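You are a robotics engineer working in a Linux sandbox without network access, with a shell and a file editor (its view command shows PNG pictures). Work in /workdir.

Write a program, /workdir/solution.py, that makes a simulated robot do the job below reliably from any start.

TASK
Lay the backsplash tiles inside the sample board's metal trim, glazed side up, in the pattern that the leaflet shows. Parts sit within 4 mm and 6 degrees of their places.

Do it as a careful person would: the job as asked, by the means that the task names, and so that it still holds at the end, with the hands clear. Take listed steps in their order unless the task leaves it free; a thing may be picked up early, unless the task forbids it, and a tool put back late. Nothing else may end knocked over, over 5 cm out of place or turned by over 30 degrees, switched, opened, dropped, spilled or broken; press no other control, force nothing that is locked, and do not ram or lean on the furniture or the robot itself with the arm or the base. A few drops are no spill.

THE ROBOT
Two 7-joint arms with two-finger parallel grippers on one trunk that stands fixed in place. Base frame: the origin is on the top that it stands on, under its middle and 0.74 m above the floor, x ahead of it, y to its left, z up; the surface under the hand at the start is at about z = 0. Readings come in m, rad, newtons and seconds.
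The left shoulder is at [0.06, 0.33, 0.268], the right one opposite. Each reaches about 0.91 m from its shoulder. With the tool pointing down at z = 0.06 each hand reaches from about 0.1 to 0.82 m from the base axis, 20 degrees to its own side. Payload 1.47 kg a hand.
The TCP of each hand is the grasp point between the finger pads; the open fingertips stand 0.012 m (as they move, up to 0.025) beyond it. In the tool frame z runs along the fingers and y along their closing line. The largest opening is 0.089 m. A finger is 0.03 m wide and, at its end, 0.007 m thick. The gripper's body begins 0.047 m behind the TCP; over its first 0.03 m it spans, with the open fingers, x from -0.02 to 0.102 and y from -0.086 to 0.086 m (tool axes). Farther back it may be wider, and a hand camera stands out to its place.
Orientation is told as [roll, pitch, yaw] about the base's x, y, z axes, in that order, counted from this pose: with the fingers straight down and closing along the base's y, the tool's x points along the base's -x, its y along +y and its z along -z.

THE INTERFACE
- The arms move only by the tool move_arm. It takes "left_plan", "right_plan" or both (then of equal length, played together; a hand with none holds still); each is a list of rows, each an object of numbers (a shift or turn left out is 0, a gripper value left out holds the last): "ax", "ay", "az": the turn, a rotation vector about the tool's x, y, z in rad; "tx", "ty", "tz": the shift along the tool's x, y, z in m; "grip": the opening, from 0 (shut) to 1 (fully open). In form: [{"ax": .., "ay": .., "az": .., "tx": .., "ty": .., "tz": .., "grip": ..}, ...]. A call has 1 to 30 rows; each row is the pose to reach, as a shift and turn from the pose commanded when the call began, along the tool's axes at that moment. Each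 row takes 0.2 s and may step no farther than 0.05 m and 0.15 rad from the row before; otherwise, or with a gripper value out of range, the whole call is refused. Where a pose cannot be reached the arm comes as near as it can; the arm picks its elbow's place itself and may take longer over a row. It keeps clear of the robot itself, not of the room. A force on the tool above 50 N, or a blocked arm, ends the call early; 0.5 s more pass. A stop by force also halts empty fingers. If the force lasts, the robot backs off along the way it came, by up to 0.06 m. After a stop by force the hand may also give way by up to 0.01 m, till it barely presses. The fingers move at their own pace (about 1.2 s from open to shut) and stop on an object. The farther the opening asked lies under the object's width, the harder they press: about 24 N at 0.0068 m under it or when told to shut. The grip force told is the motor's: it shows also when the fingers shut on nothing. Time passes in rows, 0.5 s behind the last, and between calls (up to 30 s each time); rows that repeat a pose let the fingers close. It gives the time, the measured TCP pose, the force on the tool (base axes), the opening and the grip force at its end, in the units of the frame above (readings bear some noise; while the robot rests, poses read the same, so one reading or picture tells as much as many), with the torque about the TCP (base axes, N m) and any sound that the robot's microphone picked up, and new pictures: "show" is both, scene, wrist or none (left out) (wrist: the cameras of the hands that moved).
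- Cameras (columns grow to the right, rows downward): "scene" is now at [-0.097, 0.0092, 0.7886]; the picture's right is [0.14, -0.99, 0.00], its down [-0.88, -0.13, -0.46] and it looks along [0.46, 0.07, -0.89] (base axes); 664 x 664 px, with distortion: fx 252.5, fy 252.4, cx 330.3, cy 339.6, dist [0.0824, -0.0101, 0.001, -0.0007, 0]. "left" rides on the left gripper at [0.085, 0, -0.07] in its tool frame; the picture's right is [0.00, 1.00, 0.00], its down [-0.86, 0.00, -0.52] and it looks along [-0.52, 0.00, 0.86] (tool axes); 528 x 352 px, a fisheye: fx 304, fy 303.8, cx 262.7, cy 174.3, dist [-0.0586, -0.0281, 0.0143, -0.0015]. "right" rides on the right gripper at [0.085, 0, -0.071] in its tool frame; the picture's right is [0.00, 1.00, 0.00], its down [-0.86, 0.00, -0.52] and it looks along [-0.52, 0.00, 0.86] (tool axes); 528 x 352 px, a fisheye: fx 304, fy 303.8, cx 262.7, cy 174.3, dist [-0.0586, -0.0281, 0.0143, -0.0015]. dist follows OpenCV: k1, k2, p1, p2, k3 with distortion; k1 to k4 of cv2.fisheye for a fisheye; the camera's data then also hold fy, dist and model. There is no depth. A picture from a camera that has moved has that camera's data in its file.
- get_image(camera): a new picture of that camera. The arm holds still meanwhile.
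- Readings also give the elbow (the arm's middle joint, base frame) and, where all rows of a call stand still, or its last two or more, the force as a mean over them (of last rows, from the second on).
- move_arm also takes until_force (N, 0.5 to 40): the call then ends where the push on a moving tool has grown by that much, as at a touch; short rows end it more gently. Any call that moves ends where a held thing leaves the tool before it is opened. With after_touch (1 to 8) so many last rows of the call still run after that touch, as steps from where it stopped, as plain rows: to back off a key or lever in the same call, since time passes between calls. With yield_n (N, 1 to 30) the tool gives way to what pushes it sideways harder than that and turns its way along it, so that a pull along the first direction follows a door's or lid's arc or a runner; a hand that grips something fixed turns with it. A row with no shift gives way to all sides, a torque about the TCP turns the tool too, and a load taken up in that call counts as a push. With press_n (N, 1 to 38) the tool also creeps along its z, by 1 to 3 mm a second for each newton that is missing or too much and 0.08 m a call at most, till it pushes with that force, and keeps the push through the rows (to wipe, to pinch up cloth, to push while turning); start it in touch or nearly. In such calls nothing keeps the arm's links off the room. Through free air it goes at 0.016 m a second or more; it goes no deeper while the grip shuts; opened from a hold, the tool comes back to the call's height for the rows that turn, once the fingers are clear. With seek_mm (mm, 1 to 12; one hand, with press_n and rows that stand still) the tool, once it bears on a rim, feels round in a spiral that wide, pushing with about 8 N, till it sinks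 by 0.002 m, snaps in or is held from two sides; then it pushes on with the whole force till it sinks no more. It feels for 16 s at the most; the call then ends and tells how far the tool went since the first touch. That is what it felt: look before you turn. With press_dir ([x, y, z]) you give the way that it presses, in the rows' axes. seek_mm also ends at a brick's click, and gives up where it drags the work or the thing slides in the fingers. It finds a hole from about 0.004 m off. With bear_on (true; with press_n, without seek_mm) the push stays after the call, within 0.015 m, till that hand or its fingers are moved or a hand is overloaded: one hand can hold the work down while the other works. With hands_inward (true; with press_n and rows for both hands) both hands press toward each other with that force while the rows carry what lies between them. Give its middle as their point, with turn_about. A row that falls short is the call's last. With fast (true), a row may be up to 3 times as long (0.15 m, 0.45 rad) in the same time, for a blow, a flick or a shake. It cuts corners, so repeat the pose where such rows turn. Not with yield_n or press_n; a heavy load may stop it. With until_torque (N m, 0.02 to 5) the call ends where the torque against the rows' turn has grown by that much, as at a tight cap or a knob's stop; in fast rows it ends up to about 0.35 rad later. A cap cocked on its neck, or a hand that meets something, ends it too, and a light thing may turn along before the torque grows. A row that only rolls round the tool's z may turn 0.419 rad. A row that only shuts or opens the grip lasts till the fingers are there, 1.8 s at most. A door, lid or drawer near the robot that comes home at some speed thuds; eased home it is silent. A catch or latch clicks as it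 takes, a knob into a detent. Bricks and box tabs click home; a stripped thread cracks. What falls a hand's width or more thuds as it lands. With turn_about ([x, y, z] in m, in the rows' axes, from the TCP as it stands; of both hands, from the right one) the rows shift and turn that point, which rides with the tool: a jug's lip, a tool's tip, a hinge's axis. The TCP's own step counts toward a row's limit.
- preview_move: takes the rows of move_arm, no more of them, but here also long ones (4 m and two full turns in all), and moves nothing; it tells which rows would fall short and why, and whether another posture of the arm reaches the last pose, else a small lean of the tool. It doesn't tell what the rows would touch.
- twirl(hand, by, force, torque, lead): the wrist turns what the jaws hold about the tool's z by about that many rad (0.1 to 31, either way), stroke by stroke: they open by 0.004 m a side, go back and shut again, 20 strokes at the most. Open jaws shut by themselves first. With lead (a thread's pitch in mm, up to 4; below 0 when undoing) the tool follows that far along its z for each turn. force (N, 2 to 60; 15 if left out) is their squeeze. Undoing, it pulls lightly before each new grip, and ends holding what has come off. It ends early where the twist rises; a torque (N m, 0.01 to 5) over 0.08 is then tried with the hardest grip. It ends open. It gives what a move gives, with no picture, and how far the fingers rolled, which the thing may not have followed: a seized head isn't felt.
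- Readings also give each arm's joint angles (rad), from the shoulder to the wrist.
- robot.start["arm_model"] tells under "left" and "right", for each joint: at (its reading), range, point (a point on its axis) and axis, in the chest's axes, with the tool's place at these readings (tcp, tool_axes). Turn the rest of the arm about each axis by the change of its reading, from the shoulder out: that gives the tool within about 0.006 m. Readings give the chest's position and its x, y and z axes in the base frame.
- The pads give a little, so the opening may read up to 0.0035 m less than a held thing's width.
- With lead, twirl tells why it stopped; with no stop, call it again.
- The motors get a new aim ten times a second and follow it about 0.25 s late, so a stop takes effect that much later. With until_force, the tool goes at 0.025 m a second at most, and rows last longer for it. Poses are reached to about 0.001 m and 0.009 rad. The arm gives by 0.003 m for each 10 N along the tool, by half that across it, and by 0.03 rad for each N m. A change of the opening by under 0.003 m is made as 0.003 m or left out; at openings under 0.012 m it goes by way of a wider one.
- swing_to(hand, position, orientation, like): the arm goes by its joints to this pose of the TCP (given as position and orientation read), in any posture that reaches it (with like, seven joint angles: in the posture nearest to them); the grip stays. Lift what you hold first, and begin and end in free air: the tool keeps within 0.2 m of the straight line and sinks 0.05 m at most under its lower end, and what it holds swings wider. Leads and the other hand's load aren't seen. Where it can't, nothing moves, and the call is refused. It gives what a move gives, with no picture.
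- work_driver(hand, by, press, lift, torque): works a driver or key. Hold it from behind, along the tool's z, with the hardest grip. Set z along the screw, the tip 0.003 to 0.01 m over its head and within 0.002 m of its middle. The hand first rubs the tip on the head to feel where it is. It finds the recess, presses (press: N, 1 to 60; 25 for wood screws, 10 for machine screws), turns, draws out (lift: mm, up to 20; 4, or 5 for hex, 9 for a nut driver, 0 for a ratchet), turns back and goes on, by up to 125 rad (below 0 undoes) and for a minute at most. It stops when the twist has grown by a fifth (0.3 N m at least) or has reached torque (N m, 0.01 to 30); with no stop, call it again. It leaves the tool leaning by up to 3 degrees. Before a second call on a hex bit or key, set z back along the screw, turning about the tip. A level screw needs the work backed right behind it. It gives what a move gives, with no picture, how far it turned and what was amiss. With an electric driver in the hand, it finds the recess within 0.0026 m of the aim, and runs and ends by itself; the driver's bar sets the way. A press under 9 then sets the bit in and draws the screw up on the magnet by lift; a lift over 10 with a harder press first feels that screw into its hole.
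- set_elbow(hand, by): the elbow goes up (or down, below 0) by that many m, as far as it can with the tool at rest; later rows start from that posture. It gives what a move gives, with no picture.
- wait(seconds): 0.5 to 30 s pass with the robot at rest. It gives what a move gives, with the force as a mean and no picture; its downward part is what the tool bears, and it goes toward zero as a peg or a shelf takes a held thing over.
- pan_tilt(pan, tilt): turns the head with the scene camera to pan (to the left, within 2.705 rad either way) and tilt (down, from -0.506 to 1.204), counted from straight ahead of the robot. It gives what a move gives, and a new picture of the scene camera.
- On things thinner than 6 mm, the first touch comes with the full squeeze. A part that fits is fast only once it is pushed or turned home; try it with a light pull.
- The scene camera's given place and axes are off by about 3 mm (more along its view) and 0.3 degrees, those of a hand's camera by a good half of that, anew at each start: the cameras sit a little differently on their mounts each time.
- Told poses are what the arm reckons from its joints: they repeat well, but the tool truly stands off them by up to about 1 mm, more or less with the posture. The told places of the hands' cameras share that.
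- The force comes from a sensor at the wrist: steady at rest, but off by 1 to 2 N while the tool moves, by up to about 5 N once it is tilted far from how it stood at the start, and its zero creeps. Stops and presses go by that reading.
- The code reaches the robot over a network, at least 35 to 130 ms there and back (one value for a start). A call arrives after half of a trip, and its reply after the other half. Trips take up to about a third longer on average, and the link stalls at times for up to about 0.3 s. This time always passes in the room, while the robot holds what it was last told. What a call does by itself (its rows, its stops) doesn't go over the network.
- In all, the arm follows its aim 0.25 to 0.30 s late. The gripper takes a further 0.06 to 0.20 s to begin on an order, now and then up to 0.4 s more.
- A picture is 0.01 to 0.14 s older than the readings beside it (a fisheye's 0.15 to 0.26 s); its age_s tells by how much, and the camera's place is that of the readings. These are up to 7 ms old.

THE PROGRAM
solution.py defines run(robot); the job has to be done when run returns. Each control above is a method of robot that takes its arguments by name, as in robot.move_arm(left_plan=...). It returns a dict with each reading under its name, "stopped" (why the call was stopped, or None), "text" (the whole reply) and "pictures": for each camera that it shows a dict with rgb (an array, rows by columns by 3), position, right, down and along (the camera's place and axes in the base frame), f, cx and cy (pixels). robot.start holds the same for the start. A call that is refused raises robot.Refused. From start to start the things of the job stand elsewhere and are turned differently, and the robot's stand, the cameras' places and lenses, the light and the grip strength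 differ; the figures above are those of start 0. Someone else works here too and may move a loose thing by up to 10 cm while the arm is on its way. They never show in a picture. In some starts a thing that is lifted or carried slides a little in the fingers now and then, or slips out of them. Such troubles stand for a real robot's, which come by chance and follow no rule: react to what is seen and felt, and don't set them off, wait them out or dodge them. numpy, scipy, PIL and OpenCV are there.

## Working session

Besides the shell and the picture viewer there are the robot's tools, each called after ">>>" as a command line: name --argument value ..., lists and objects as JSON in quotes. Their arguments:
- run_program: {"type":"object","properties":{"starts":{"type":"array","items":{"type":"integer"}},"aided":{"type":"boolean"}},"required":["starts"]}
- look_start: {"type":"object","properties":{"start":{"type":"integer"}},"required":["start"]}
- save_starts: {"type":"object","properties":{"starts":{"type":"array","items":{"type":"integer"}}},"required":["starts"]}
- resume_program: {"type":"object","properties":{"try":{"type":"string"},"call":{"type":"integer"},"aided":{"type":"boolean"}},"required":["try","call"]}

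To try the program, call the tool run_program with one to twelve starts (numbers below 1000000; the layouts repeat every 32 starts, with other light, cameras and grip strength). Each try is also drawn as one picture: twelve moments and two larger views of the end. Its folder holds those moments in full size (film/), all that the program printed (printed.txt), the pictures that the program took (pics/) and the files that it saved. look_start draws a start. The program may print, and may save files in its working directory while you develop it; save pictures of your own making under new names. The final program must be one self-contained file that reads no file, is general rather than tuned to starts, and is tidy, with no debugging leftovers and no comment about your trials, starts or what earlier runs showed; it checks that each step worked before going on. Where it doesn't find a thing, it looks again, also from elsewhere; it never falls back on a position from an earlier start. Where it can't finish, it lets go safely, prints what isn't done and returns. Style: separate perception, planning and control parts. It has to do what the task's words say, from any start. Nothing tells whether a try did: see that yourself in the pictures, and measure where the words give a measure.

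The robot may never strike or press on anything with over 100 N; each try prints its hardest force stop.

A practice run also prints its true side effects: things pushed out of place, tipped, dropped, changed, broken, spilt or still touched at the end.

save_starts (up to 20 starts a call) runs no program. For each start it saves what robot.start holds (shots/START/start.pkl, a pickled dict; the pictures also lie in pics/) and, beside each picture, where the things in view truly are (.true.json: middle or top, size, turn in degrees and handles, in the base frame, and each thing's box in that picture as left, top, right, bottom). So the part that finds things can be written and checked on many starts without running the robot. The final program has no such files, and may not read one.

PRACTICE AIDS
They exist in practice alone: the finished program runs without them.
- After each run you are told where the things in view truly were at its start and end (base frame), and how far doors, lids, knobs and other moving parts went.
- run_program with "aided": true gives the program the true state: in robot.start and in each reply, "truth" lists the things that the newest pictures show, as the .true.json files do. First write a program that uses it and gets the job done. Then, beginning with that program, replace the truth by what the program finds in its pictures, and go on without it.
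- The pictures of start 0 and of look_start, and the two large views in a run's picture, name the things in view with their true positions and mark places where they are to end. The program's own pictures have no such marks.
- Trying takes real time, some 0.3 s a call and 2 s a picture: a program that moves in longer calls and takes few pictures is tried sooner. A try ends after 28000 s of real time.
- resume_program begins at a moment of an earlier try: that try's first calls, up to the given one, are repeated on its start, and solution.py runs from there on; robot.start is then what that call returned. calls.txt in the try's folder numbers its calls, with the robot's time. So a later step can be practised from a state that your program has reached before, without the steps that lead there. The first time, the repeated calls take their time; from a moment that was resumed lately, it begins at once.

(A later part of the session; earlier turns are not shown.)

```bash
cd /workdir; ls; ls dev; cat dev/build.sh; wc -l dev/p*.py
```

```text
dev
keep
pics
runs
shots
solution.py
start0
base.py
build.sh
cam.py
chk.py
col.py
e1.py
e2.py
e3.py
e4.py
e5.py
ed.py
gd.py
j.py
kin.py
looks.py
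mp.py
p1_model.py
p2a_core.py
p2b_find.py
p2c_close.py
p3a_paths.py
p3b_steps.py
p4a_arm.py
p4b_job.py
rp.py
sc.py
sheet.py
sol.py
sw.py
t1.py
t10.py
t11.py
t12.py
t13.py
t14.py
t15.py
t16.py
t17.py
t18.py
t2.py
t20.py
t21.py
t22.py
t23.py
t24.py
t25.py
t26.py
t3.py
t4.py
t5.py
t6.py
t7.py
t8.py
t9.py
tl.py
tr.py
truth.py
x_flip.py
x_gather.py
x_log.py
x_near.py
x_prev.py
#!/bin/bash
# build.sh: sol.py only; build.sh dev: solution.py with the dev log; build.sh go: final solution.py
cd /workdir/dev; cat p[0-9]*.py > sol.py
[ "$1" = "go" ] && cp sol.py ../solution.py
[ "$1" = "dev" ] && cat sol.py x_log.py $2 > ../solution.py
python3 -m pyflakes sol.py 2>/dev/null; python3 -c "import sol"
   310 dev/p1_model.py
   309 dev/p2a_core.py
   258 dev/p2b_find.py
    77 dev/p2c_close.py
   182 dev/p3a_paths.py
   366 dev/p3b_steps.py
   132 dev/p4a_arm.py
   547 dev/p4b_job.py
  2181 total
```

```bash
cd /workdir; cat dev/p2b_find.py
```

```text
# ----------------------------------------------------------------------------
# Perception: finding the board, the leaflet and the tiles
# ----------------------------------------------------------------------------

LEAST_QUALITY = 0.45


def ramp(value, start, end):
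    return np.clip((value - start) / (end - start), 0, 1)


def likeness(kind, colour):
    """How much colours look like a kind of tile, or like the board, from 0 to 1."""
    light, red, blue = np.moveaxis(colour, -1, 0)
    plain = ramp(red, -0.35, -0.25) * ramp(blue, 0.02, 0.1) * ramp(blue, 0.5, 0.35)
    if kind.endswith(FACE_DOWN):
        return ramp(red + 0.45 * blue, 0.02, 0.05) * ramp(np.abs(blue), 0.16, 0.08) * ramp(light, -0.7, -0.5)
    if kind == "green":
        return ramp(red, -0.12, -0.3) * ramp(blue, 0.25, 0.1)
    if kind == "yellow":
        return ramp(blue, -0.12, -0.4) * ramp(red, -0.22, -0.08)
    if kind.startswith("liner"):
        return np.maximum(ramp(light, -0.25, -0.7) * ramp(np.hypot(red, blue - 0.1), 0.4, 0.28),
                          0.6 * plain * ramp(light, 0.15, -0.15))
    if kind == "white":
        return plain * ramp(light, -0.15, 0.5)
    if kind == "flower":
        return ramp(blue, 0.2, 0.38) * ramp(red, -0.08, -0.18)
    return ramp(np.hypot(red, blue), 0.05, 0.12)


def wood_colour(view):
    """The colour of the bare table in this view."""
    colour, seen = view.colours(at_height(area_points(box(0.1, -0.55, 0.55, 0.55), 0.01), 0.0))
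    colour = colour[seen] + view.wood
    return np.median(colour[colour[:, 2] < np.percentile(colour[:, 2], 60)], axis=0)


class Chart:
    """The colours on a rectangle in the xy plane of a frame, as one view shows them."""

    def __init__(self, view, plane, area, cell):
        low, high = area.min(axis=0), area.max(axis=0)
        self.cell = cell
        self.points = np.moveaxis(np.mgrid[low[0]:high[0]:cell, low[1]:high[1]:cell], 0, -1)
        flat_points = np.dstack([self.points, np.zeros(self.points.shape[:2])])
        self.colour, self.seen = view.colours(apply(plane, flat_points))

    def peaks(self, scores, apart, count, least):
        size = 2 * int(apart / self.cell) + 1
        cells = np.argwhere((scores == cv2.dilate(scores, np.ones((size, size)))) & (scores > least))
        return sorted(map(tuple, cells), key=lambda cell: -scores[cell])[:count]

    def blobs(self, kind, outline, symmetry, count, least=0.2):
        """Where an outline holds more of a kind's colour than its surroundings: x, y and yaw, best first."""
        seen = self.seen.astype(np.float32)
        like = likeness(kind, self.colour).astype(np.float32) * seen + 0.3 * (1 - seen)
        margin = 3.5 * self.cell
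        half = int((np.linalg.norm(outline, axis=1).max() + margin) / self.cell) + 1
        offsets = np.moveaxis(np.mgrid[-half:half + 1, -half:half + 1], 0, -1) * self.cell
        yaws = np.arange(0, 2 * np.pi / symmetry, 2.6 / half)
        scores = []
        for yaw in yaws:
            out = outside_by(footprint(flat(0, 0, 0, yaw), outline), offsets)
            inside = (out < 0) & (out > (-0.009 if kind == "flower" else -0.03))
            around = (out > 0.5 * self.cell) & (out < margin)
            scores.append(cv2.filter2D(like, -1, (inside / inside.sum() - around / around.sum()).astype(np.float32)))
        best, which = np.max(scores, axis=0), np.argmax(scores, axis=0)
        return [(*self.points[cell], yaws[which[cell]]) for cell in self.peaks(best, 0.02, count, least)]


def planar(shift, turn, height=0.0, tilt=0.0):
    """Sizes for the six parameters of a pose on the table."""
    return [shift, shift, height, tilt, tilt, turn]


def board_yaws(pose):
    """The board's pose, and the one with its label on the other side of the same plate."""
    return pose, pose @ flat(0, PLATE[:, 1].min() + PLATE[:, 1].max(), 0, np.pi)


def find_board(views, blockers=()):
    middle = PLATE.mean(axis=0)
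    fits = []
    for view in views:
        for x, y, yaw in Chart(view, flat(0, 0, PLATE_TOP), SEARCHED, 0.006).blobs("board", PLATE - middle, 2, 3, 0.3):
            for pose in board_yaws(flat(x, y, 0, yaw) @ flat(*-middle)):
                fitter = EdgeFitter([view], BOARD_EDGES, pose, planar(0.01, 0.1), blockers)
                fit = fitter.search(planar(0.012, 0.06)).refine()
                if np.isnan(fit.support[8:12]).sum() <= 1:
                    fits.append((np.nanmean(fit.support[:16]) + label_contrast(view, fit.pose), fit.pose))
    score, pose = max(fits, key=lambda fit: fit[0], default=(0, None))
    return pose if score > 0.5 else None


def label_contrast(view, board):
    """How much yellower the label's place is than the rim across from it."""
    blues = []
    for y in (LABEL[:, 1].mean(), (TRIM_OUTSIDE[:, 1].max() + PLATE[:, 1].max()) / 2):
        colour, seen = view.colours(apply(board, [(x, y, PLATE_TOP) for x in np.linspace(-0.07, 0.07, 15)]))
        blues.append(np.median(colour[seen, 2]) if seen.any() else np.nan)
    return float(np.clip(np.nan_to_num(blues[1] - blues[0]), -0.15, 0.15))


def plan_picture(cell):
    """The finished board as the leaflet prints it from above."""
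    shades = {"green": (-0.6, -0.4, -0.1), "yellow": (-0.2, 0.3, -0.7), "liner": (-1.2, -0.05, 0.1),
              "white": (0.0, -0.05, 0.05), "flower": (-0.4, -0.25, 0.4)}
    points = np.moveaxis(np.mgrid[-0.185:0.185:cell, -0.12:0.12:cell], 0, -1)
    picture = np.zeros((*points.shape[:2], 3), np.float32) + np.float32((0.15, -0.05, 0.1))
    picture[outside_by(PLATE, points) < 0] = (-0.7, -0.05, 0.1)
    for slot in PATTERN:
        picture[outside_by(footprint(slot_pose(slot), KINDS[slot.kind].outline), points) < 0.0005] = shades[slot.kind]
    return cv2.GaussianBlur(picture, (0, 0), 0.8)


def find_leaflet(view):
    """Finds the leaflet by its plan, which has to show the pattern that is going to be laid."""
    cell = 0.002
    plan = plan_picture(cell / LEAFLET_PLAN_SCALE)
    plan_at = apply(SHEET, (*LEAFLET_PLAN_AT, 0.0))
    fits = []
    for yaw in np.radians([-90, -75, -105]):
        plane = flat(0.55, 0, 0, yaw) @ SHEET
        chart = Chart(view, plane, box(-0.6, -0.2, 0.6, 0.3), cell)
        scores = cv2.matchTemplate(chart.colour, plan, cv2.TM_CCOEFF_NORMED)
        for row, column in chart.peaks(scores, 0.04, 2, 0.5):
            middle = chart.points[row + plan.shape[0] // 2, column + plan.shape[1] // 2]
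            point = view.at_level(apply(plane, (*middle, 0)), plan_at[2])
            guess = flat(*point[:2], 0, yaw) @ flat(*-plan_at[:2])
            fit = EdgeFitter([view], LEAFLET_EDGES, guess, planar(0.02, 0.2)).search(planar(0.025, 0.14)).refine()
            fits.append((fit.quality + scores[row, column], shifted(fit.pose, point - apply(fit.pose, plan_at))))
    score, pose = max(fits, key=lambda fit: fit[0], default=(0, None))
    return pose if score > 1.0 else None


def find_table(view):
    """The table's outline: the searched area, cut off at both sides where the wood ends."""
    chart = Chart(view, np.eye(4), box(0.3, SEARCHED[0, 1], 0.7, SEARCHED[2, 1]), 0.005)
    wooden = ((0.55 - likeness("board", chart.colour)) * chart.seen).sum(axis=0)
    ys = chart.points[0, :, 1]
    right, left = (ys[outward][np.cumsum(wooden[outward]).argmax()]
                   for outward in (np.flatnonzero(ys < -0.35)[::-1], np.flatnonzero(ys > 0.35)))
    return box(SEARCHED[0, 0], right, SEARCHED[2, 0], left)


def glaze_mark(view, kind, pose):
    """From 0 to 1, how well the place of a tile's face is seen and has its colour."""
    outline = KINDS[kind].outline
    points = area_points(inset(outline, 0.003), 0.004)
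    if kind == "flower":
        points = points[outside_by(outline, points) > -0.009]
    colour, seen = view.colours(apply(pose, at_height(points, 0.0)))
    if seen.mean() < 0.4:
        return 0.0
    return float(ramp(np.percentile(likeness(kind, colour[seen]), 65), 0.0, 0.3) * (0.7 + 0.3 * seen.mean()))


def judge_tile(view, kind, fit):
    """The fitted tile with a mark from 0 to 1 for its edges and its colour together."""
    edges = np.fmax.reduce(fit.support.reshape(-1, 4)[:2])
    unseen = np.isnan(edges).sum()
    if unseen > 1:
        return Tile(kind, fit.pose, 0.0)
    weakest = np.nanmean(edges) if KINDS[kind].lie == ON_EDGE else np.nanmin(edges)
    mark = (np.nanmean(edges) + weakest) / 2 * glaze_mark(view, kind, fit.pose)
    return Tile(kind, fit.pose, float(mark * 0.8 ** unseen))


def resting_pose(kind, pose, supports):
    """How a tile over this place lies on what is under it."""
    outline = inset(KINDS[kind].outline, 0.0007)
    place = flat(*pose[:2, 3], 0, yaw_of(pose))
    points = np.vstack([rim_points(outline, 0.002), area_points(outline, 0.006)])
    heights = np.zeros(len(points))
    for solid in supports:
        heights = np.maximum(heights, solid.top * (outside_by(solid.outline, footprint(place, points)) < 0))
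    if np.ptp(heights) < 0.001:
        return shifted(place, (0, 0, heights.max() + KINDS[kind].height))
    slope_x, slope_y, level = linprog([*KINDS[kind].middle, 1], -at_height(points, 1.0), -heights,
                                      bounds=[(-0.6, 0.6), (-0.6, 0.6), (0, 1)]).x
    return place @ frame((0, 0, level + KINDS[kind].height), (np.arctan(slope_y), -np.arctan(slope_x), 0))


def redness_beside(view, pose):
    """How red the +x side of a tile on its edge is. Such a tile's frame has the unglazed back there."""
    colour, _ = view.colours(apply(pose, [(THICKNESS / 2, y, 0) for y in np.linspace(-0.06, 0.06, 25)]))
    return np.median(colour[:, 1])


def locate_tile(view, kind, guess, supports, shift=0.006, turn=0.1):
    """Fits a tile near a guess, in each way that it could lie there."""
    near = [solid for solid in supports if gap_between(Tile(kind, guess).outline, solid.outline) < 0.006]
    rests = []
    for offset in 0.0035 * np.array([(0, 0), *disc((0, 0), 1.0)[::2]])[:7 if near else 1]:
        rest = resting_pose(kind, shifted(guess, (*offset, 0)), near)
        if all(abs(rest[2, 3] - other[2, 3]) > 0.002 or np.linalg.norm(turn_between(rest, other)) > 0.05
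               for other in rests):
            rests.append(rest)
    tiles = []
    for rest in rests:
        start = frame(view.at_level(guess[:3, 3], rest[2, 3]), rest[:3, :3])
        leaning = tilt_of(rest) > 0.02
        fitter = EdgeFitter([view], tile_edges(kind), start, planar(0.01, 0.2, 0.001, 0.02 * leaning))
        tile = judge_tile(view, kind, fitter.search(planar(shift, turn)).refine((2.0, 1.5, 1.0, 0.7)))
        tile.pose[:3, 3] = view.at_level(tile.pose[:3, 3], (tile.pose if leaning else rest)[2, 3])
        tile.quality *= 0.9 if leaning else 1.0
        if tile.lie == ON_EDGE:
            tile.pose = max(alike_poses(kind, tile.pose), key=lambda pose: redness_beside(view, pose))
            tile.quality *= 0.8 * ramp(redness_beside(view, tile.pose), 0.01, 0.035)
        tiles.append(tile)
    return max(tiles, key=lambda tile: tile.quality)


def confirms(found, tile):
    """Whether a fit shows the tile. One that lies unmoved on the bare table may have an edge lost in glare."""
    unmoved = found.top < THICKNESS + 0.001 and distance(found.pose, tile.pose) < 0.004
    return found.quality > LEAST_QUALITY * (0.75 if unmoved else 1.0)


def spot_tiles(view, kinds, area, scene, dropped):
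    """Candidates for loose tiles of these kinds within an area. Dropped ones may lie on anything."""
    plate, fixed = footprint(scene.board, PLATE), replace(scene, loose=[]).supports()
    layers = [(THICKNESS, fixed * dropped, lambda tile: outside_by(plate, tile.pose[:2, 3]) > 0.01),
              (2 * THICKNESS, scene.supports(), lambda tile: any(map(tile.lies_on, scene.loose))),
              (LAID_TOP + 0.005, fixed, lambda tile: outside_by(plate, tile.pose[:2, 3]) < 0.04)]
    found = []
    for height, supports, is_possible in layers if dropped else layers[:1]:
        chart = Chart(view, flat(0, 0, height), area, 0.003)
        for kind in kinds:
            shape = KINDS[kind]
            is_square = shape.symmetry == 4
            for x, y, yaw in chart.blobs(kind, shape.outline, shape.symmetry, 10 if kind == "white" else 5):
                guess = Tile(kind, flat(x, y, height, yaw))
                in_upright = any(outside_by(solid.outline, guess.pose[:2, 3]) < 0 for solid in scene.uprights())
                if is_possible(guess) and not in_upright and not any(
                        tile.glaze == guess.glaze and distance(tile.pose, guess.pose) < 0.012
                        for tile in scene.laid_tiles() + scene.loose):
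                    found.append(locate_tile(view, kind, guess.pose, supports, turn=0.2 if is_square else 0.1))
    for tile in found:
        tile.quality *= 0.7 ** sum(old.kind == tile.kind and np.linalg.norm((old.pose - tile.pose)[:3, 3]) < 0.008
                                   for old in scene.refuted)
    return found


def choose_tiles(candidates, wanted, known=()):
    """The best candidates that aren't each other or a known tile, no more of each glaze than wanted."""
    chosen = []
    for tile in sorted(candidates, key=lambda tile: -tile.quality):
        same = any(gap_between(tile.outline, other.outline) < -0.012 and abs(tile.top - other.top) < 0.007
                   or tile.glaze == other.glaze and distance(tile.pose, other.pose) < 0.02
                   for other in [*chosen, *known])
        enough = sum(other.glaze == tile.glaze for other in chosen) >= wanted[tile.glaze]
        if tile.quality > LEAST_QUALITY and not same and not enough:
            chosen.append(tile)
    return chosen
```

```bash
cd /workdir; cat dev/p4b_job.py
```

```text
# ----------------------------------------------------------------------------
# Control: the job
# ----------------------------------------------------------------------------


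class CannotFinish(Exception):
    pass


class Job:
    STEPS_PER_SLOT = 16

    def __init__(self, robot):
        self.link = Link(robot)
        self.arms = {side: Arm(self.link, side) for side in ("left", "right")}
        self.chains = {side: arm.chain for side, arm in self.arms.items()}
        self.head_mount = np.eye(4)
        self.woods = {}
        self.boards = {}
        self.scene = None
        self.at_work = None

    # Moving about

    def travel(self, arm, goal, height=TRAVEL_HEIGHT, body=HAND, **options):
        """Takes a hand to a pose on a free path, and tells whether it got there."""
        legs = route(arm.chain, self.scene, arm.pose, goal, height, body)
        arm.raise_elbow()
        arrived = legs is not None and not arm.follow(legs, **options)
        arm.raise_elbow()
        return arrived

    def park(self, arm):
        rest = arm.chain.rest
        there = np.linalg.norm((arm.pose - rest)[:3, 3]) < 0.02
        if not there and (self.scene is None or not self.travel(arm, rest, opening=FULL_OPENING)):
            arm.go(raised(arm.pose, 0.3), opening=FULL_OPENING)
            arm.swing(rest)
        elif arm.is_twisted:
            arm.swing(rest)

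    def use(self, side):
        """The arm of this side with its elbow up, and with the other one out of its way."""
        for arm in self.arms.values():
            if arm.name != side or arm.is_twisted:
                self.park(arm)
        self.at_work = side
        self.arms[side].raise_elbow()
        return self.arms[side]

    # Looking

    def look(self, arm=None, masked=False):
        """A new view from a hand's camera, or from the head's."""
        camera = arm.name if arm else "scene"
        view = View(self.link.picture(camera), arm.mount if arm else self.head_mount)
        if arm:
            view.hide_fingers(arm.pose, arm.opening)
        if masked:
            self.mask(view)
        if camera not in self.woods:
            self.woods[camera] = wood_colour(view)
        view.wood = self.woods[camera]
        return view

    def mask(self, view):
        for arm in self.arms.values():
            view.hide_arm(arm.bones)
        if self.scene:
            view.hide_leaflet(self.scene.leaflet)

    def peek(self, point, z=0.16, side=None):
        """A view of a point of the table from a hand's camera, or None if no hand gets there."""
        def nearness(name):
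            return self.chains[name].polar(point)[0] - 0.2 * (name == self.at_work)

        for name in [side] if side else sorted(self.arms, key=nearness):
            arm = self.use(name)
            for pose in lookouts(arm.chain, self.scene, point, z):
                legs = route(arm.chain, self.scene, arm.pose, pose)
                if legs and arm.can_follow(legs, FULL_OPENING) and self.travel(arm, pose, opening=FULL_OPENING):
                    return self.look(arm, masked=True)
        return None

    def overview(self):
        """Views of the whole table, with both arms out of the way."""
        for arm in self.arms.values():
            self.park(arm)
        return [self.look(arm, masked=True) for arm in (None, *self.arms.values())]

    def find_fixtures(self, views):
        """Finds the board and the leaflet, if need be with the head turned another way."""
        board, leaflet = find_board(views[:1]), find_leaflet(views[0])
        for pan, tilt in ((0.0, 1.0), (0.3, 1.15), (-0.3, 1.15)):
            if board is None or leaflet is None:
                self.link.call("pan_tilt", pan=pan, tilt=tilt)
                views[0] = self.look(masked=True)
                board = find_board(views) if board is None else board
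                leaflet = find_leaflet(views[0]) if leaflet is None else leaflet
        if board is None or leaflet is None:
            raise CannotFinish("the board wasn't found" if board is None else "no leaflet with this plan was found")
        return board, leaflet

    def calibrate(self, arm):
        """Looks at the empty board from three sides, which tells where the hand's camera really sits."""
        arm.mount = np.eye(4)
        views = []
        for z, spin in ((0.2, 1.6), (0.11, 0.0), (0.2, -1.6)):
            poses = [arm.chain.pose_over(self.scene.board[:3, 3], z + up, spin) for up in (0.0, 0.04, 0.08)]
            pose = next((pose for pose in poses if hand_room(self.scene, pose) > 0.025), None)
            if pose is not None and self.travel(arm, pose, opening=FULL_OPENING):
                views.append(self.look(arm))
        fit = calibrate_hand(views, self.scene.board) if len(views) > 1 else None
        if fit is None or fit.quality < 0.6:
            return False
        arm.mount = fit.mount
        self.scene.board = self.boards[arm.name] = levelled(fit.pose, 0.0)
        return True

    def survey(self):
        for _ in range(3):
            views = self.overview()
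            board, leaflet = self.find_fixtures(views)
            self.scene = Scene(board, leaflet, find_table(views[0]), [chain.base for chain in self.chains.values()])
            if all(self.calibrate(self.use(side)) for side in self.arms):
                break
        else:
            raise CannotFinish("the board couldn't be measured")
        self.park(self.arms[self.at_work])
        self.head_mount = self.head_mount @ calibrate_head(self.look(masked=True), self.scene.board)
        leaflet = find_leaflet(self.look())
        self.scene.leaflet = self.scene.leaflet if leaflet is None else leaflet
        self.note_tiles(self.overview(), dropped=False)

    def update_board(self, view, about, others=(), landmarks=False):
        """Measures the board, starting from where the working arm's readings had it. Tells whether it is there."""
        known = self.boards[self.at_work]
        board = refit_board(view, replace(self.scene, board=known), about, others, landmarks)
        if board is None:
            return False
        if np.abs(footprint(board, TRIM_INSIDE) - footprint(known, TRIM_INSIDE)).max() > 0.003:
            self.move_board(board)
        self.scene.board = board
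        return True

    def move_board(self, board):
        motion = board @ inverse(self.boards[self.at_work])
        self.boards = {side: motion @ pose for side, pose in self.boards.items()}
        self.scene.board = board

    def view_of_board(self, about, z=0.17):
        """A view of a point of the board from above. The board is looked for anew if it isn't there."""
        for _ in range(3):
            view = self.peek(apply(self.scene.board, (*about, 0)), z)
            if view and self.update_board(view, about):
                return view
            board = find_board(self.overview())
            if board is not None:
                self.move_board(max(board_yaws(board), key=lambda pose: pose[:2, 0] @ self.scene.board[:2, 0]))
        raise CannotFinish("the board isn't where it was, and wasn't found again")

    def missing(self):
        """How many tiles of each glaze are neither laid nor known to lie about."""
        counts = dict.fromkeys(GLAZES, 0)
        for index, slot in enumerate(PATTERN):
            counts[slot.kind] += index not in self.scene.laid
        for tile in self.scene.loose:
            counts[tile.glaze] -= 1
        return counts

    def note_tiles(self, views, dropped=True):
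        """Adds the missing tiles that these views show to the loose ones. Dropped ones may lie in any way."""
        wanted = self.missing()
        kinds = [name for name, kind in (KINDS if dropped else GLAZES).items() if wanted[kind.glaze] > 0]
        candidates = []
        for view in views:
            reach = 0.1 + view.origin[2] * (0.85 if view.fisheye else 2.0)
            middle = (view.origin + view.pose[:3, 2] * view.origin[2] * 0.7)[:2]
            low, high = np.maximum(middle - reach, self.scene.table[0]), np.minimum(middle + reach, self.scene.table[2])
            candidates += spot_tiles(view, kinds, box(*low, *high), self.scene, dropped)
        self.scene.loose += choose_tiles(candidates, wanted, self.scene.loose + self.scene.laid_tiles())

    def search(self, glaze, near=None):
        """Looks for a missing tile: near where it was, then over the whole table, then from more places."""
        count = self.missing()[glaze]
        places = [(0.3, 0.0), (0.2, 0.2), (0.2, -0.2), (0.45, 0.35), (0.45, -0.35), (0.15, 0.5), (0.15, -0.5),
                  (0.5, 0.0), (0.6, 0.5), (0.6, -0.5), (0.05, 0.15), (0.05, -0.15)]
        looks = [lambda: [self.peek(near, 0.2)]] * (near is not None) + [self.overview]
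        for look in looks + [lambda place=place: [self.peek(np.array(place), 0.22)] for place in places]:
            self.note_tiles([view for view in look() if view])
            if self.missing()[glaze] < count:
                return True
        self.scene.refuted.clear()
        return False

    def lose(self, tile, near):
        self.scene.loose.remove(tile)
        known = len(self.scene.loose)
        self.search(tile.glaze, near)
        for found in self.scene.loose[known:]:
            if found.kind == tile.kind:
                found.holds, found.drags = list(tile.holds), tile.drags

    def refute(self, tile):
        self.scene.refuted.append(tile)
        self.lose(tile, tile.pose[:3, 3])

    def review(self, point):
        """Looks whether the tiles around a point are still there, and whether missing ones have come."""
        view = self.peek(point, 0.2)
        if view:
            self.scene.loose = [tile for tile in self.scene.loose
                                if np.linalg.norm(tile.pose[:3, 3] - point) > 0.18 or self.update(view, tile)]
            self.note_tiles([view])

    def update(self, view, tile, shift=0.009, turn=0.12):
        """Measures a loose tile anew near where it is thought to be, and tells whether it is there."""
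        found = locate_tile(view, tile.kind, tile.pose, self.scene.supports(tile), shift, turn)
        if not confirms(found, tile):
            return False
        tile.pose = found.pose
        return True

    def update_or_search(self, view, tile, **reach):
        if view is None or not self.update(view, tile, **reach):
            self.refute(tile)
            return False
        return True

    # Handling a tile

    def is_holding(self, arm, tile):
        return abs(arm.opening - KINDS[tile.kind].width) < 0.004 and arm.reading("grasp_force") > 5

    def pick(self, arm, tile, grasp):
        """Grips a tile where it lies. Returns its pose in the tool's frame, or None."""
        planned, width = tile.pose, KINDS[tile.kind].width
        tile.holds.append(grasp.hold)
        if not self.travel(arm, look_pose(planned @ grasp.hold), opening=grasp.opening):
            return None
        view = self.look(arm)
        if not self.update_or_search(view, tile):
            return None
        for other in self.scene.loose:
            if other is not tile and gap_between(other.outline, tile.outline) < 0.04:
                self.update(view, other)
        grip = tile.pose @ grasp.hold
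        room = finger_room(grip, grasp.opening, width, self.scene.solids(tile))
        if room < 0.001 or hand_room(self.scene, grip) < 0.002:
            return None
        if arm.follow([[shifted(grip, (0, 0, 0.012))], [grip]], step=0.005, until_force=4):
            arm.go(look_pose(grip))
            self.review(tile.pose[:3, 3])
            return None
        arm.settle(grip, 0.0007, 2)
        arm.grip(0.0)
        if self.is_holding(arm, tile):
            error = apply(inverse(grip), arm.pose[:3, 3]) * (1, 0, 1)
            return inverse(grasp.hold @ frame(error))
        arm.grip(grasp.opening)
        arm.go(look_pose(grip))
        self.refute(tile)
        return None

    def bring(self, arm, tile, held, tool):
        """Lifts the gripped tile and takes the hand to a pose, or over it. Tells whether it came along."""
        height = carry_height(self.scene, tile, inverse(held))
        arm.go(raised(arm.pose, min(height, arm.pose[2, 3] + 0.014)), step=0.007)
        return self.is_holding(arm, tile) and self.travel(arm, raised(tool, height), height,
                                                          loaded_hand(tile.kind, held), step=0.03)

    def set_down(self, arm, tile, held, place):
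        """Lowers the held tile onto the table, or onto whatever it meets first, and lets go."""
        arm.go(place @ inverse(held), step=0.005, until_force=3)
        tile.pose = arm.pose @ held
        arm.grip(KINDS[tile.kind].width + 0.01)
        arm.go(raised(arm.pose, 0.13))
        tile.pose = resting_pose(tile.kind, tile.pose, self.scene.supports(tile))
        self.update_or_search(self.look(arm), tile)

    def measure_hold(self, arm, tile, held, slot):
        """Measures the held tile and the board in one picture. Returns the tile's pose in the tool's frame."""
        view = self.look(arm)
        pose = refit_held(view, tile.kind, arm.pose @ held)
        if pose is None or not self.update_board(view, PATTERN[slot][1:3], [Tile(tile.kind, pose)], landmarks=True):
            return None
        return inverse(arm.pose) @ pose

    def insert(self, arm, tile, held, slot):
        """Lowers the held tile into its slot. Returns its pose in the tool's frame, and whether it is in."""
        width = KINDS[tile.kind].width
        blocked = []
        for _ in range(6):
            measured = self.measure_hold(arm, tile, held, slot) if self.is_holding(arm, tile) else None
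            if measured is None:
                break
            held = measured
            entry = self.scene.board @ entry_pose(self.scene, slot, blocked)
            tool = release_pose(nearest_alike(tile.kind, entry, arm.pose @ held), held, width)
            lift = (tool @ held)[2, 3] - LAID_TOP
            if tilt_of(tool) > 0.15 or lift > TRIM_TOP - PLATE_TOP - 0.001:
                break
            over = shifted(tool, (0, 0, THICKNESS - lift + 0.003))
            if not arm.go(over, step=0.005, until_force=3):
                arm.settle(over)
                arm.go(tool, step=0.002, until_force=2.5)
                if arm.pose[2, 3] < tool[2, 3] + 0.0016:
                    return held, True
                blocked.append(inverse(self.scene.board) @ arm.pose @ held)
            arm.go(shifted(arm.pose, (0, 0, 0.012)), step=0.006)
        return held, False

    def seat(self, arm, tile, held, slot):
        """Slides the held tile to its place within the slot, lets go, and feels and looks how it lies."""
        width = KINDS[tile.kind].width
        measured = self.measure_hold(arm, tile, held, slot) if self.is_holding(arm, tile) else None
        held = held if measured is None else measured
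        place = nearest_alike(tile.kind, self.scene.board @ seat_pose(slot), arm.pose @ held)
        arm.settle(release_pose(place, held, width))
        tile.pose = levelled(arm.pose @ held, LAID_TOP)
        arm.grip(width + 0.008)
        touch = hand_pose((*arm.pose[:2, 3], LAID_TOP + tip_reach(0.0)), heading_and_lean(arm.pose)[0])
        arm.go(shifted(touch, (0, 0, 0.013)))
        arm.grip(0.0)
        lies_flat = self.feel(arm, touch) and arm.touches_laid_face
        arm.follow([[raised(touch, 0.125)]], step=0.025, opening=FULL_OPENING)
        self.take_stock(self.look(arm), tile, slot if lies_flat else None)

    def feel(self, arm, touch):
        """Lowers the shut fingertips, and tells whether they met something."""
        return bool(arm.go(shifted(touch, (0, 0, -0.007)), step=0.003, until_force=2.5))

    def carry(self, arm, step):
        tile = step.tile
        held = self.pick(arm, tile, step.grasp)
        if held is None:
            return
        if step.slot is None:
            self.put_away(arm, tile, held, [step.target])
            return
        source, inserted = tile.pose, False
        if self.bring(arm, tile, held, step.target @ inverse(held)):
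            held, inserted = self.insert(arm, tile, held, step.slot)
        if inserted:
            self.seat(arm, tile, held, step.slot)
            return
        still_held = self.is_holding(arm, tile)
        self.put_away(arm, tile, held, [source] if abs(source[2, 3] - THICKNESS) < 0.002 else [])
        if still_held:
            self.check_board()

    def put_away(self, arm, tile, held, places=()):
        """Sets the held tile on one of these places, or on any free one. If it has slipped out, it is looked for."""
        if self.is_holding(arm, tile):
            place = next((place for place in [*places, *free_places(self.scene, tile, arm.pose)]
                          if strain(arm.chain, self.scene, place @ inverse(held)) is not None),
                         levelled(arm.pose @ held, THICKNESS))
            self.bring(arm, tile, held, place @ inverse(held))
            if self.is_holding(arm, tile):
                self.set_down(arm, tile, held, place)
                return
        near = (arm.pose @ held)[:3, 3]
        arm.go(raised(arm.pose, TRAVEL_HEIGHT))
        self.lose(tile, near)

    def turn_over(self, arm, step):
        """Passes a tile that lies face down to the other hand, which sets it down glazed side up."""
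        tile = step.tile
        held = self.pick(arm, tile, step.grasp)
        if held is None:
            return
        offer = offer_pose(self.scene, arm.chain, held)
        if self.bring(arm, tile, held, upright(offer)):
            other = next(other for other in self.arms.values() if other is not arm)
            if not arm.go(offer) and self.take_over(other, arm, tile, held):
                held = inverse(other.pose) @ arm.pose @ held @ TO_OTHER_FACE
                tile.kind, tile.holds = tile.glaze, []
                self.back_out(arm)
                arm, self.at_work = other, other.name
            arm.go(upright(arm.pose))
        self.put_away(arm, tile, held)

    def take_over(self, taker, giver, tile, held):
        """Grips the tile that the other hand holds out, and tells whether that worked."""
        grip = giver.pose @ counter_grip(tile.kind, held)
        ready = grip @ flat(0, 0, -MEETING_DISTANCE)
        if self.travel(taker, upright(ready), opening=KINDS[tile.kind].width + 0.02):
            if not (taker.follow([[ready], [grip @ flat(0, 0, -0.025)]]) or taker.go(grip, step=0.005, until_force=5)):
                taker.settle(grip, 0.0007, 2)
                taker.grip(0.0)
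                if self.is_holding(taker, tile):
                    return True
            self.back_out(taker)
        return False

    def back_out(self, arm):
        """Opens a level hand, draws it away from the other one and parks it."""
        arm.grip(min(FULL_OPENING, arm.opening + 0.02))
        away = arm.pose @ flat(0, 0, -MEETING_DISTANCE)
        arm.follow([[away], [upright(away)]], step=0.02)
        self.park(arm)

    def topple(self, arm, step):
        """Tips a tile that stands on its edge over with the shut fingertips, and looks how it lies then."""
        tile, planned = step.tile, step.tile.outline
        there = self.update_or_search(self.peek(tile.pose[:3, 3], 0.14, arm.name), tile)
        if not there or np.abs(tile.outline - planned).max() > 0.005:
            return
        if self.travel(arm, shifted(step.touch, (0, 0, 0.02)), opening=0.0):
            if not arm.go(step.touch, step=0.005, until_force=4):
                arm.go(step.end, step=0.005, until_force=10)
            arm.go(shifted(arm.pose, (0, 0, 0.035)), step=0.015)
        self.refute(tile)

    def drag(self, arm, step):
        """Slides a tile with the shut fingertips pressed on its face."""
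        tile, planned = step.tile, step.tile.pose
        tile.drags += 1
        view = self.peek(planned[:3, 3], 0.14, arm.name) if step.slot is None else None
        if view and not self.update_or_search(view, tile):
            return
        touch = shifted(step.touch, (tile.pose - planned)[:3, 3])
        if not self.travel(arm, raised(touch, touch[2, 3] + 0.025), opening=0.0):
            return
        if not self.feel(arm, touch):
            arm.go(shifted(arm.pose, (0, 0, 0.035)), step=0.015)
            self.refute(tile)
            return
        goal = shifted(step.end, (touch - step.touch)[:3, 3])
        arm.rub(goal)
        if step.slot is not None and not arm.touches_laid_face:
            arm.feel_round()
        tile.pose = shifted(tile.pose, (*(step.shift + (arm.pose - goal)[:2, 3]), 0))
        lies_flat = arm.touches_laid_face
        arm.go(shifted(arm.pose, (0, 0, 0.035)), step=0.015)
        self.take_stock(self.peek(tile.pose[:3, 3], 0.14, arm.name), tile, step.slot if lies_flat else None)

    # Checking laid tiles

    def take_stock(self, view, tile, slot):
        """Looks at a tile that was let go. With a slot, it was felt to lie flat there and counts as laid."""
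        if slot is None or view is None:
            self.update_or_search(view, tile, shift=0.012, turn=0.3)
            return
        self.scene.loose.remove(tile)
        self.scene.laid[slot] = levelled(inverse(self.scene.board) @ tile.pose, LAID_TOP)
        self.update_board(view, PATTERN[slot][1:3])
        for other, pose in self.scene.laid.items():
            if other != slot and distance(pose, self.scene.laid[slot]) < 0.1:
                self.confirm(view, other, 0.0015)
        self.check_tile(view, slot)

    def confirm(self, view, slot, shift):
        """Measures a laid tile anew. Tells whether it is in its place, or None if it isn't seen."""
        pose = refit_laid(view, self.scene, slot, shift)
        if pose is not None and is_in_place(slot, pose):
            self.scene.laid[slot] = blend(self.scene.laid[slot], pose, 0.7)
        return None if pose is None else is_in_place(slot, pose)

    def feels_laid(self, tile):
        step = self.first_feasible(cheapest(touches(self.scene, self.chains, tile, np.zeros(2)), 9))
        if step is None:
            return False
        arm = self.arms[step.side]
        over = raised(step.touch, step.touch[2, 3] + 0.025)
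        lies_flat = self.travel(arm, over, opening=0.0) and self.feel(arm, step.touch) and arm.touches_laid_face
        arm.go(raised(arm.pose, over[2, 3]))
        return lies_flat

    def check_tile(self, view, slot):
        """A laid tile that isn't in its place, by this view, a second one or touch, counts as loose again."""
        if self.confirm(view, slot, 0.003):
            return
        verdict = self.confirm(self.view_of_board(PATTERN[slot][1:3], 0.14), slot, 0.006)
        tile = Tile(PATTERN[slot].kind, self.scene.board @ self.scene.laid[slot])
        if not (self.feels_laid(tile) if verdict is None else verdict):
            del self.scene.laid[slot]
            self.scene.loose.append(tile)
            self.update_or_search(self.peek(tile.pose[:3, 3], 0.14), tile)

    def check_board(self):
        for x, slots in ((-0.07, range(6)), (0.07, range(6, len(PATTERN)))):
            if x < 0 or any(slot in self.scene.laid for slot in slots):
                view = self.view_of_board((x, 0.0))
                for slot in self.scene.laid.keys() & slots:
                    self.check_tile(view, slot)

    # The job as a whole

    def first_feasible(self, steps):
        """The first of these steps that its arm can go through, with that arm made ready."""
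        for step in steps:
            arm = self.use(step.side)
            legs = whole_path(arm.chain, self.scene, arm.pose, step)
            if legs and arm.can_follow(legs, 0.0 if isinstance(step, (Drag, Toppling)) else step.grasp.opening):
                return step
        return None

    def fill(self, slot):
        glaze = PATTERN[slot].kind
        actions = {Carry: self.carry, Drag: self.drag, Toppling: self.topple, Turnover: self.turn_over}
        for _ in range(self.STEPS_PER_SLOT):
            if slot in self.scene.laid:
                return
            if not any(tile.glaze == glaze for tile in self.scene.loose) and not self.search(glaze):
                raise CannotFinish(f"no {glaze} tile was found")
            step = self.first_feasible(next_steps(self.scene, self.chains, slot, self.at_work))
            if step is None:
                self.scene.loose = []
                self.note_tiles(self.overview())
            else:
                actions[type(step)](self.arms[step.side], step)
        if slot not in self.scene.laid:
            raise CannotFinish(f"the {glaze} tile of step {slot + 1} couldn't be laid")

    def do(self):
        self.survey()
        for _ in range(4):
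            for slot in range(len(PATTERN)):
                self.fill(slot)
            self.check_board()
            if len(self.scene.laid) == len(PATTERN):
                return
        raise CannotFinish("the tiles didn't stay in their places")

    def withdraw(self):
        """Sets down whatever a hand still holds, and parks both arms."""
        for arm in self.arms.values():
            if arm.opening > 0.01 and arm.reading("grasp_force") > 5:
                arm.go(shifted(arm.pose, (0, 0, 0.03 - arm.pose[2, 3])), step=0.005, until_force=3)
                arm.grip(arm.opening + 0.01)
            self.park(arm)


def run(robot):
    job = Job(robot)
    try:
        job.do()
        print("All tiles are laid.")
    except Exception as trouble:
        laid = job.scene.laid if job.scene else {}
        left = ", ".join(f"{index + 1} ({slot.kind})" for index, slot in enumerate(PATTERN) if index not in laid)
        print(f"Not done: {trouble}. Tiles not laid: {left or 'none'}.")
    try:
        job.withdraw()
    except robot.Refused as trouble:
        print(f"Not done: the arms couldn't be parked: {trouble}")
```

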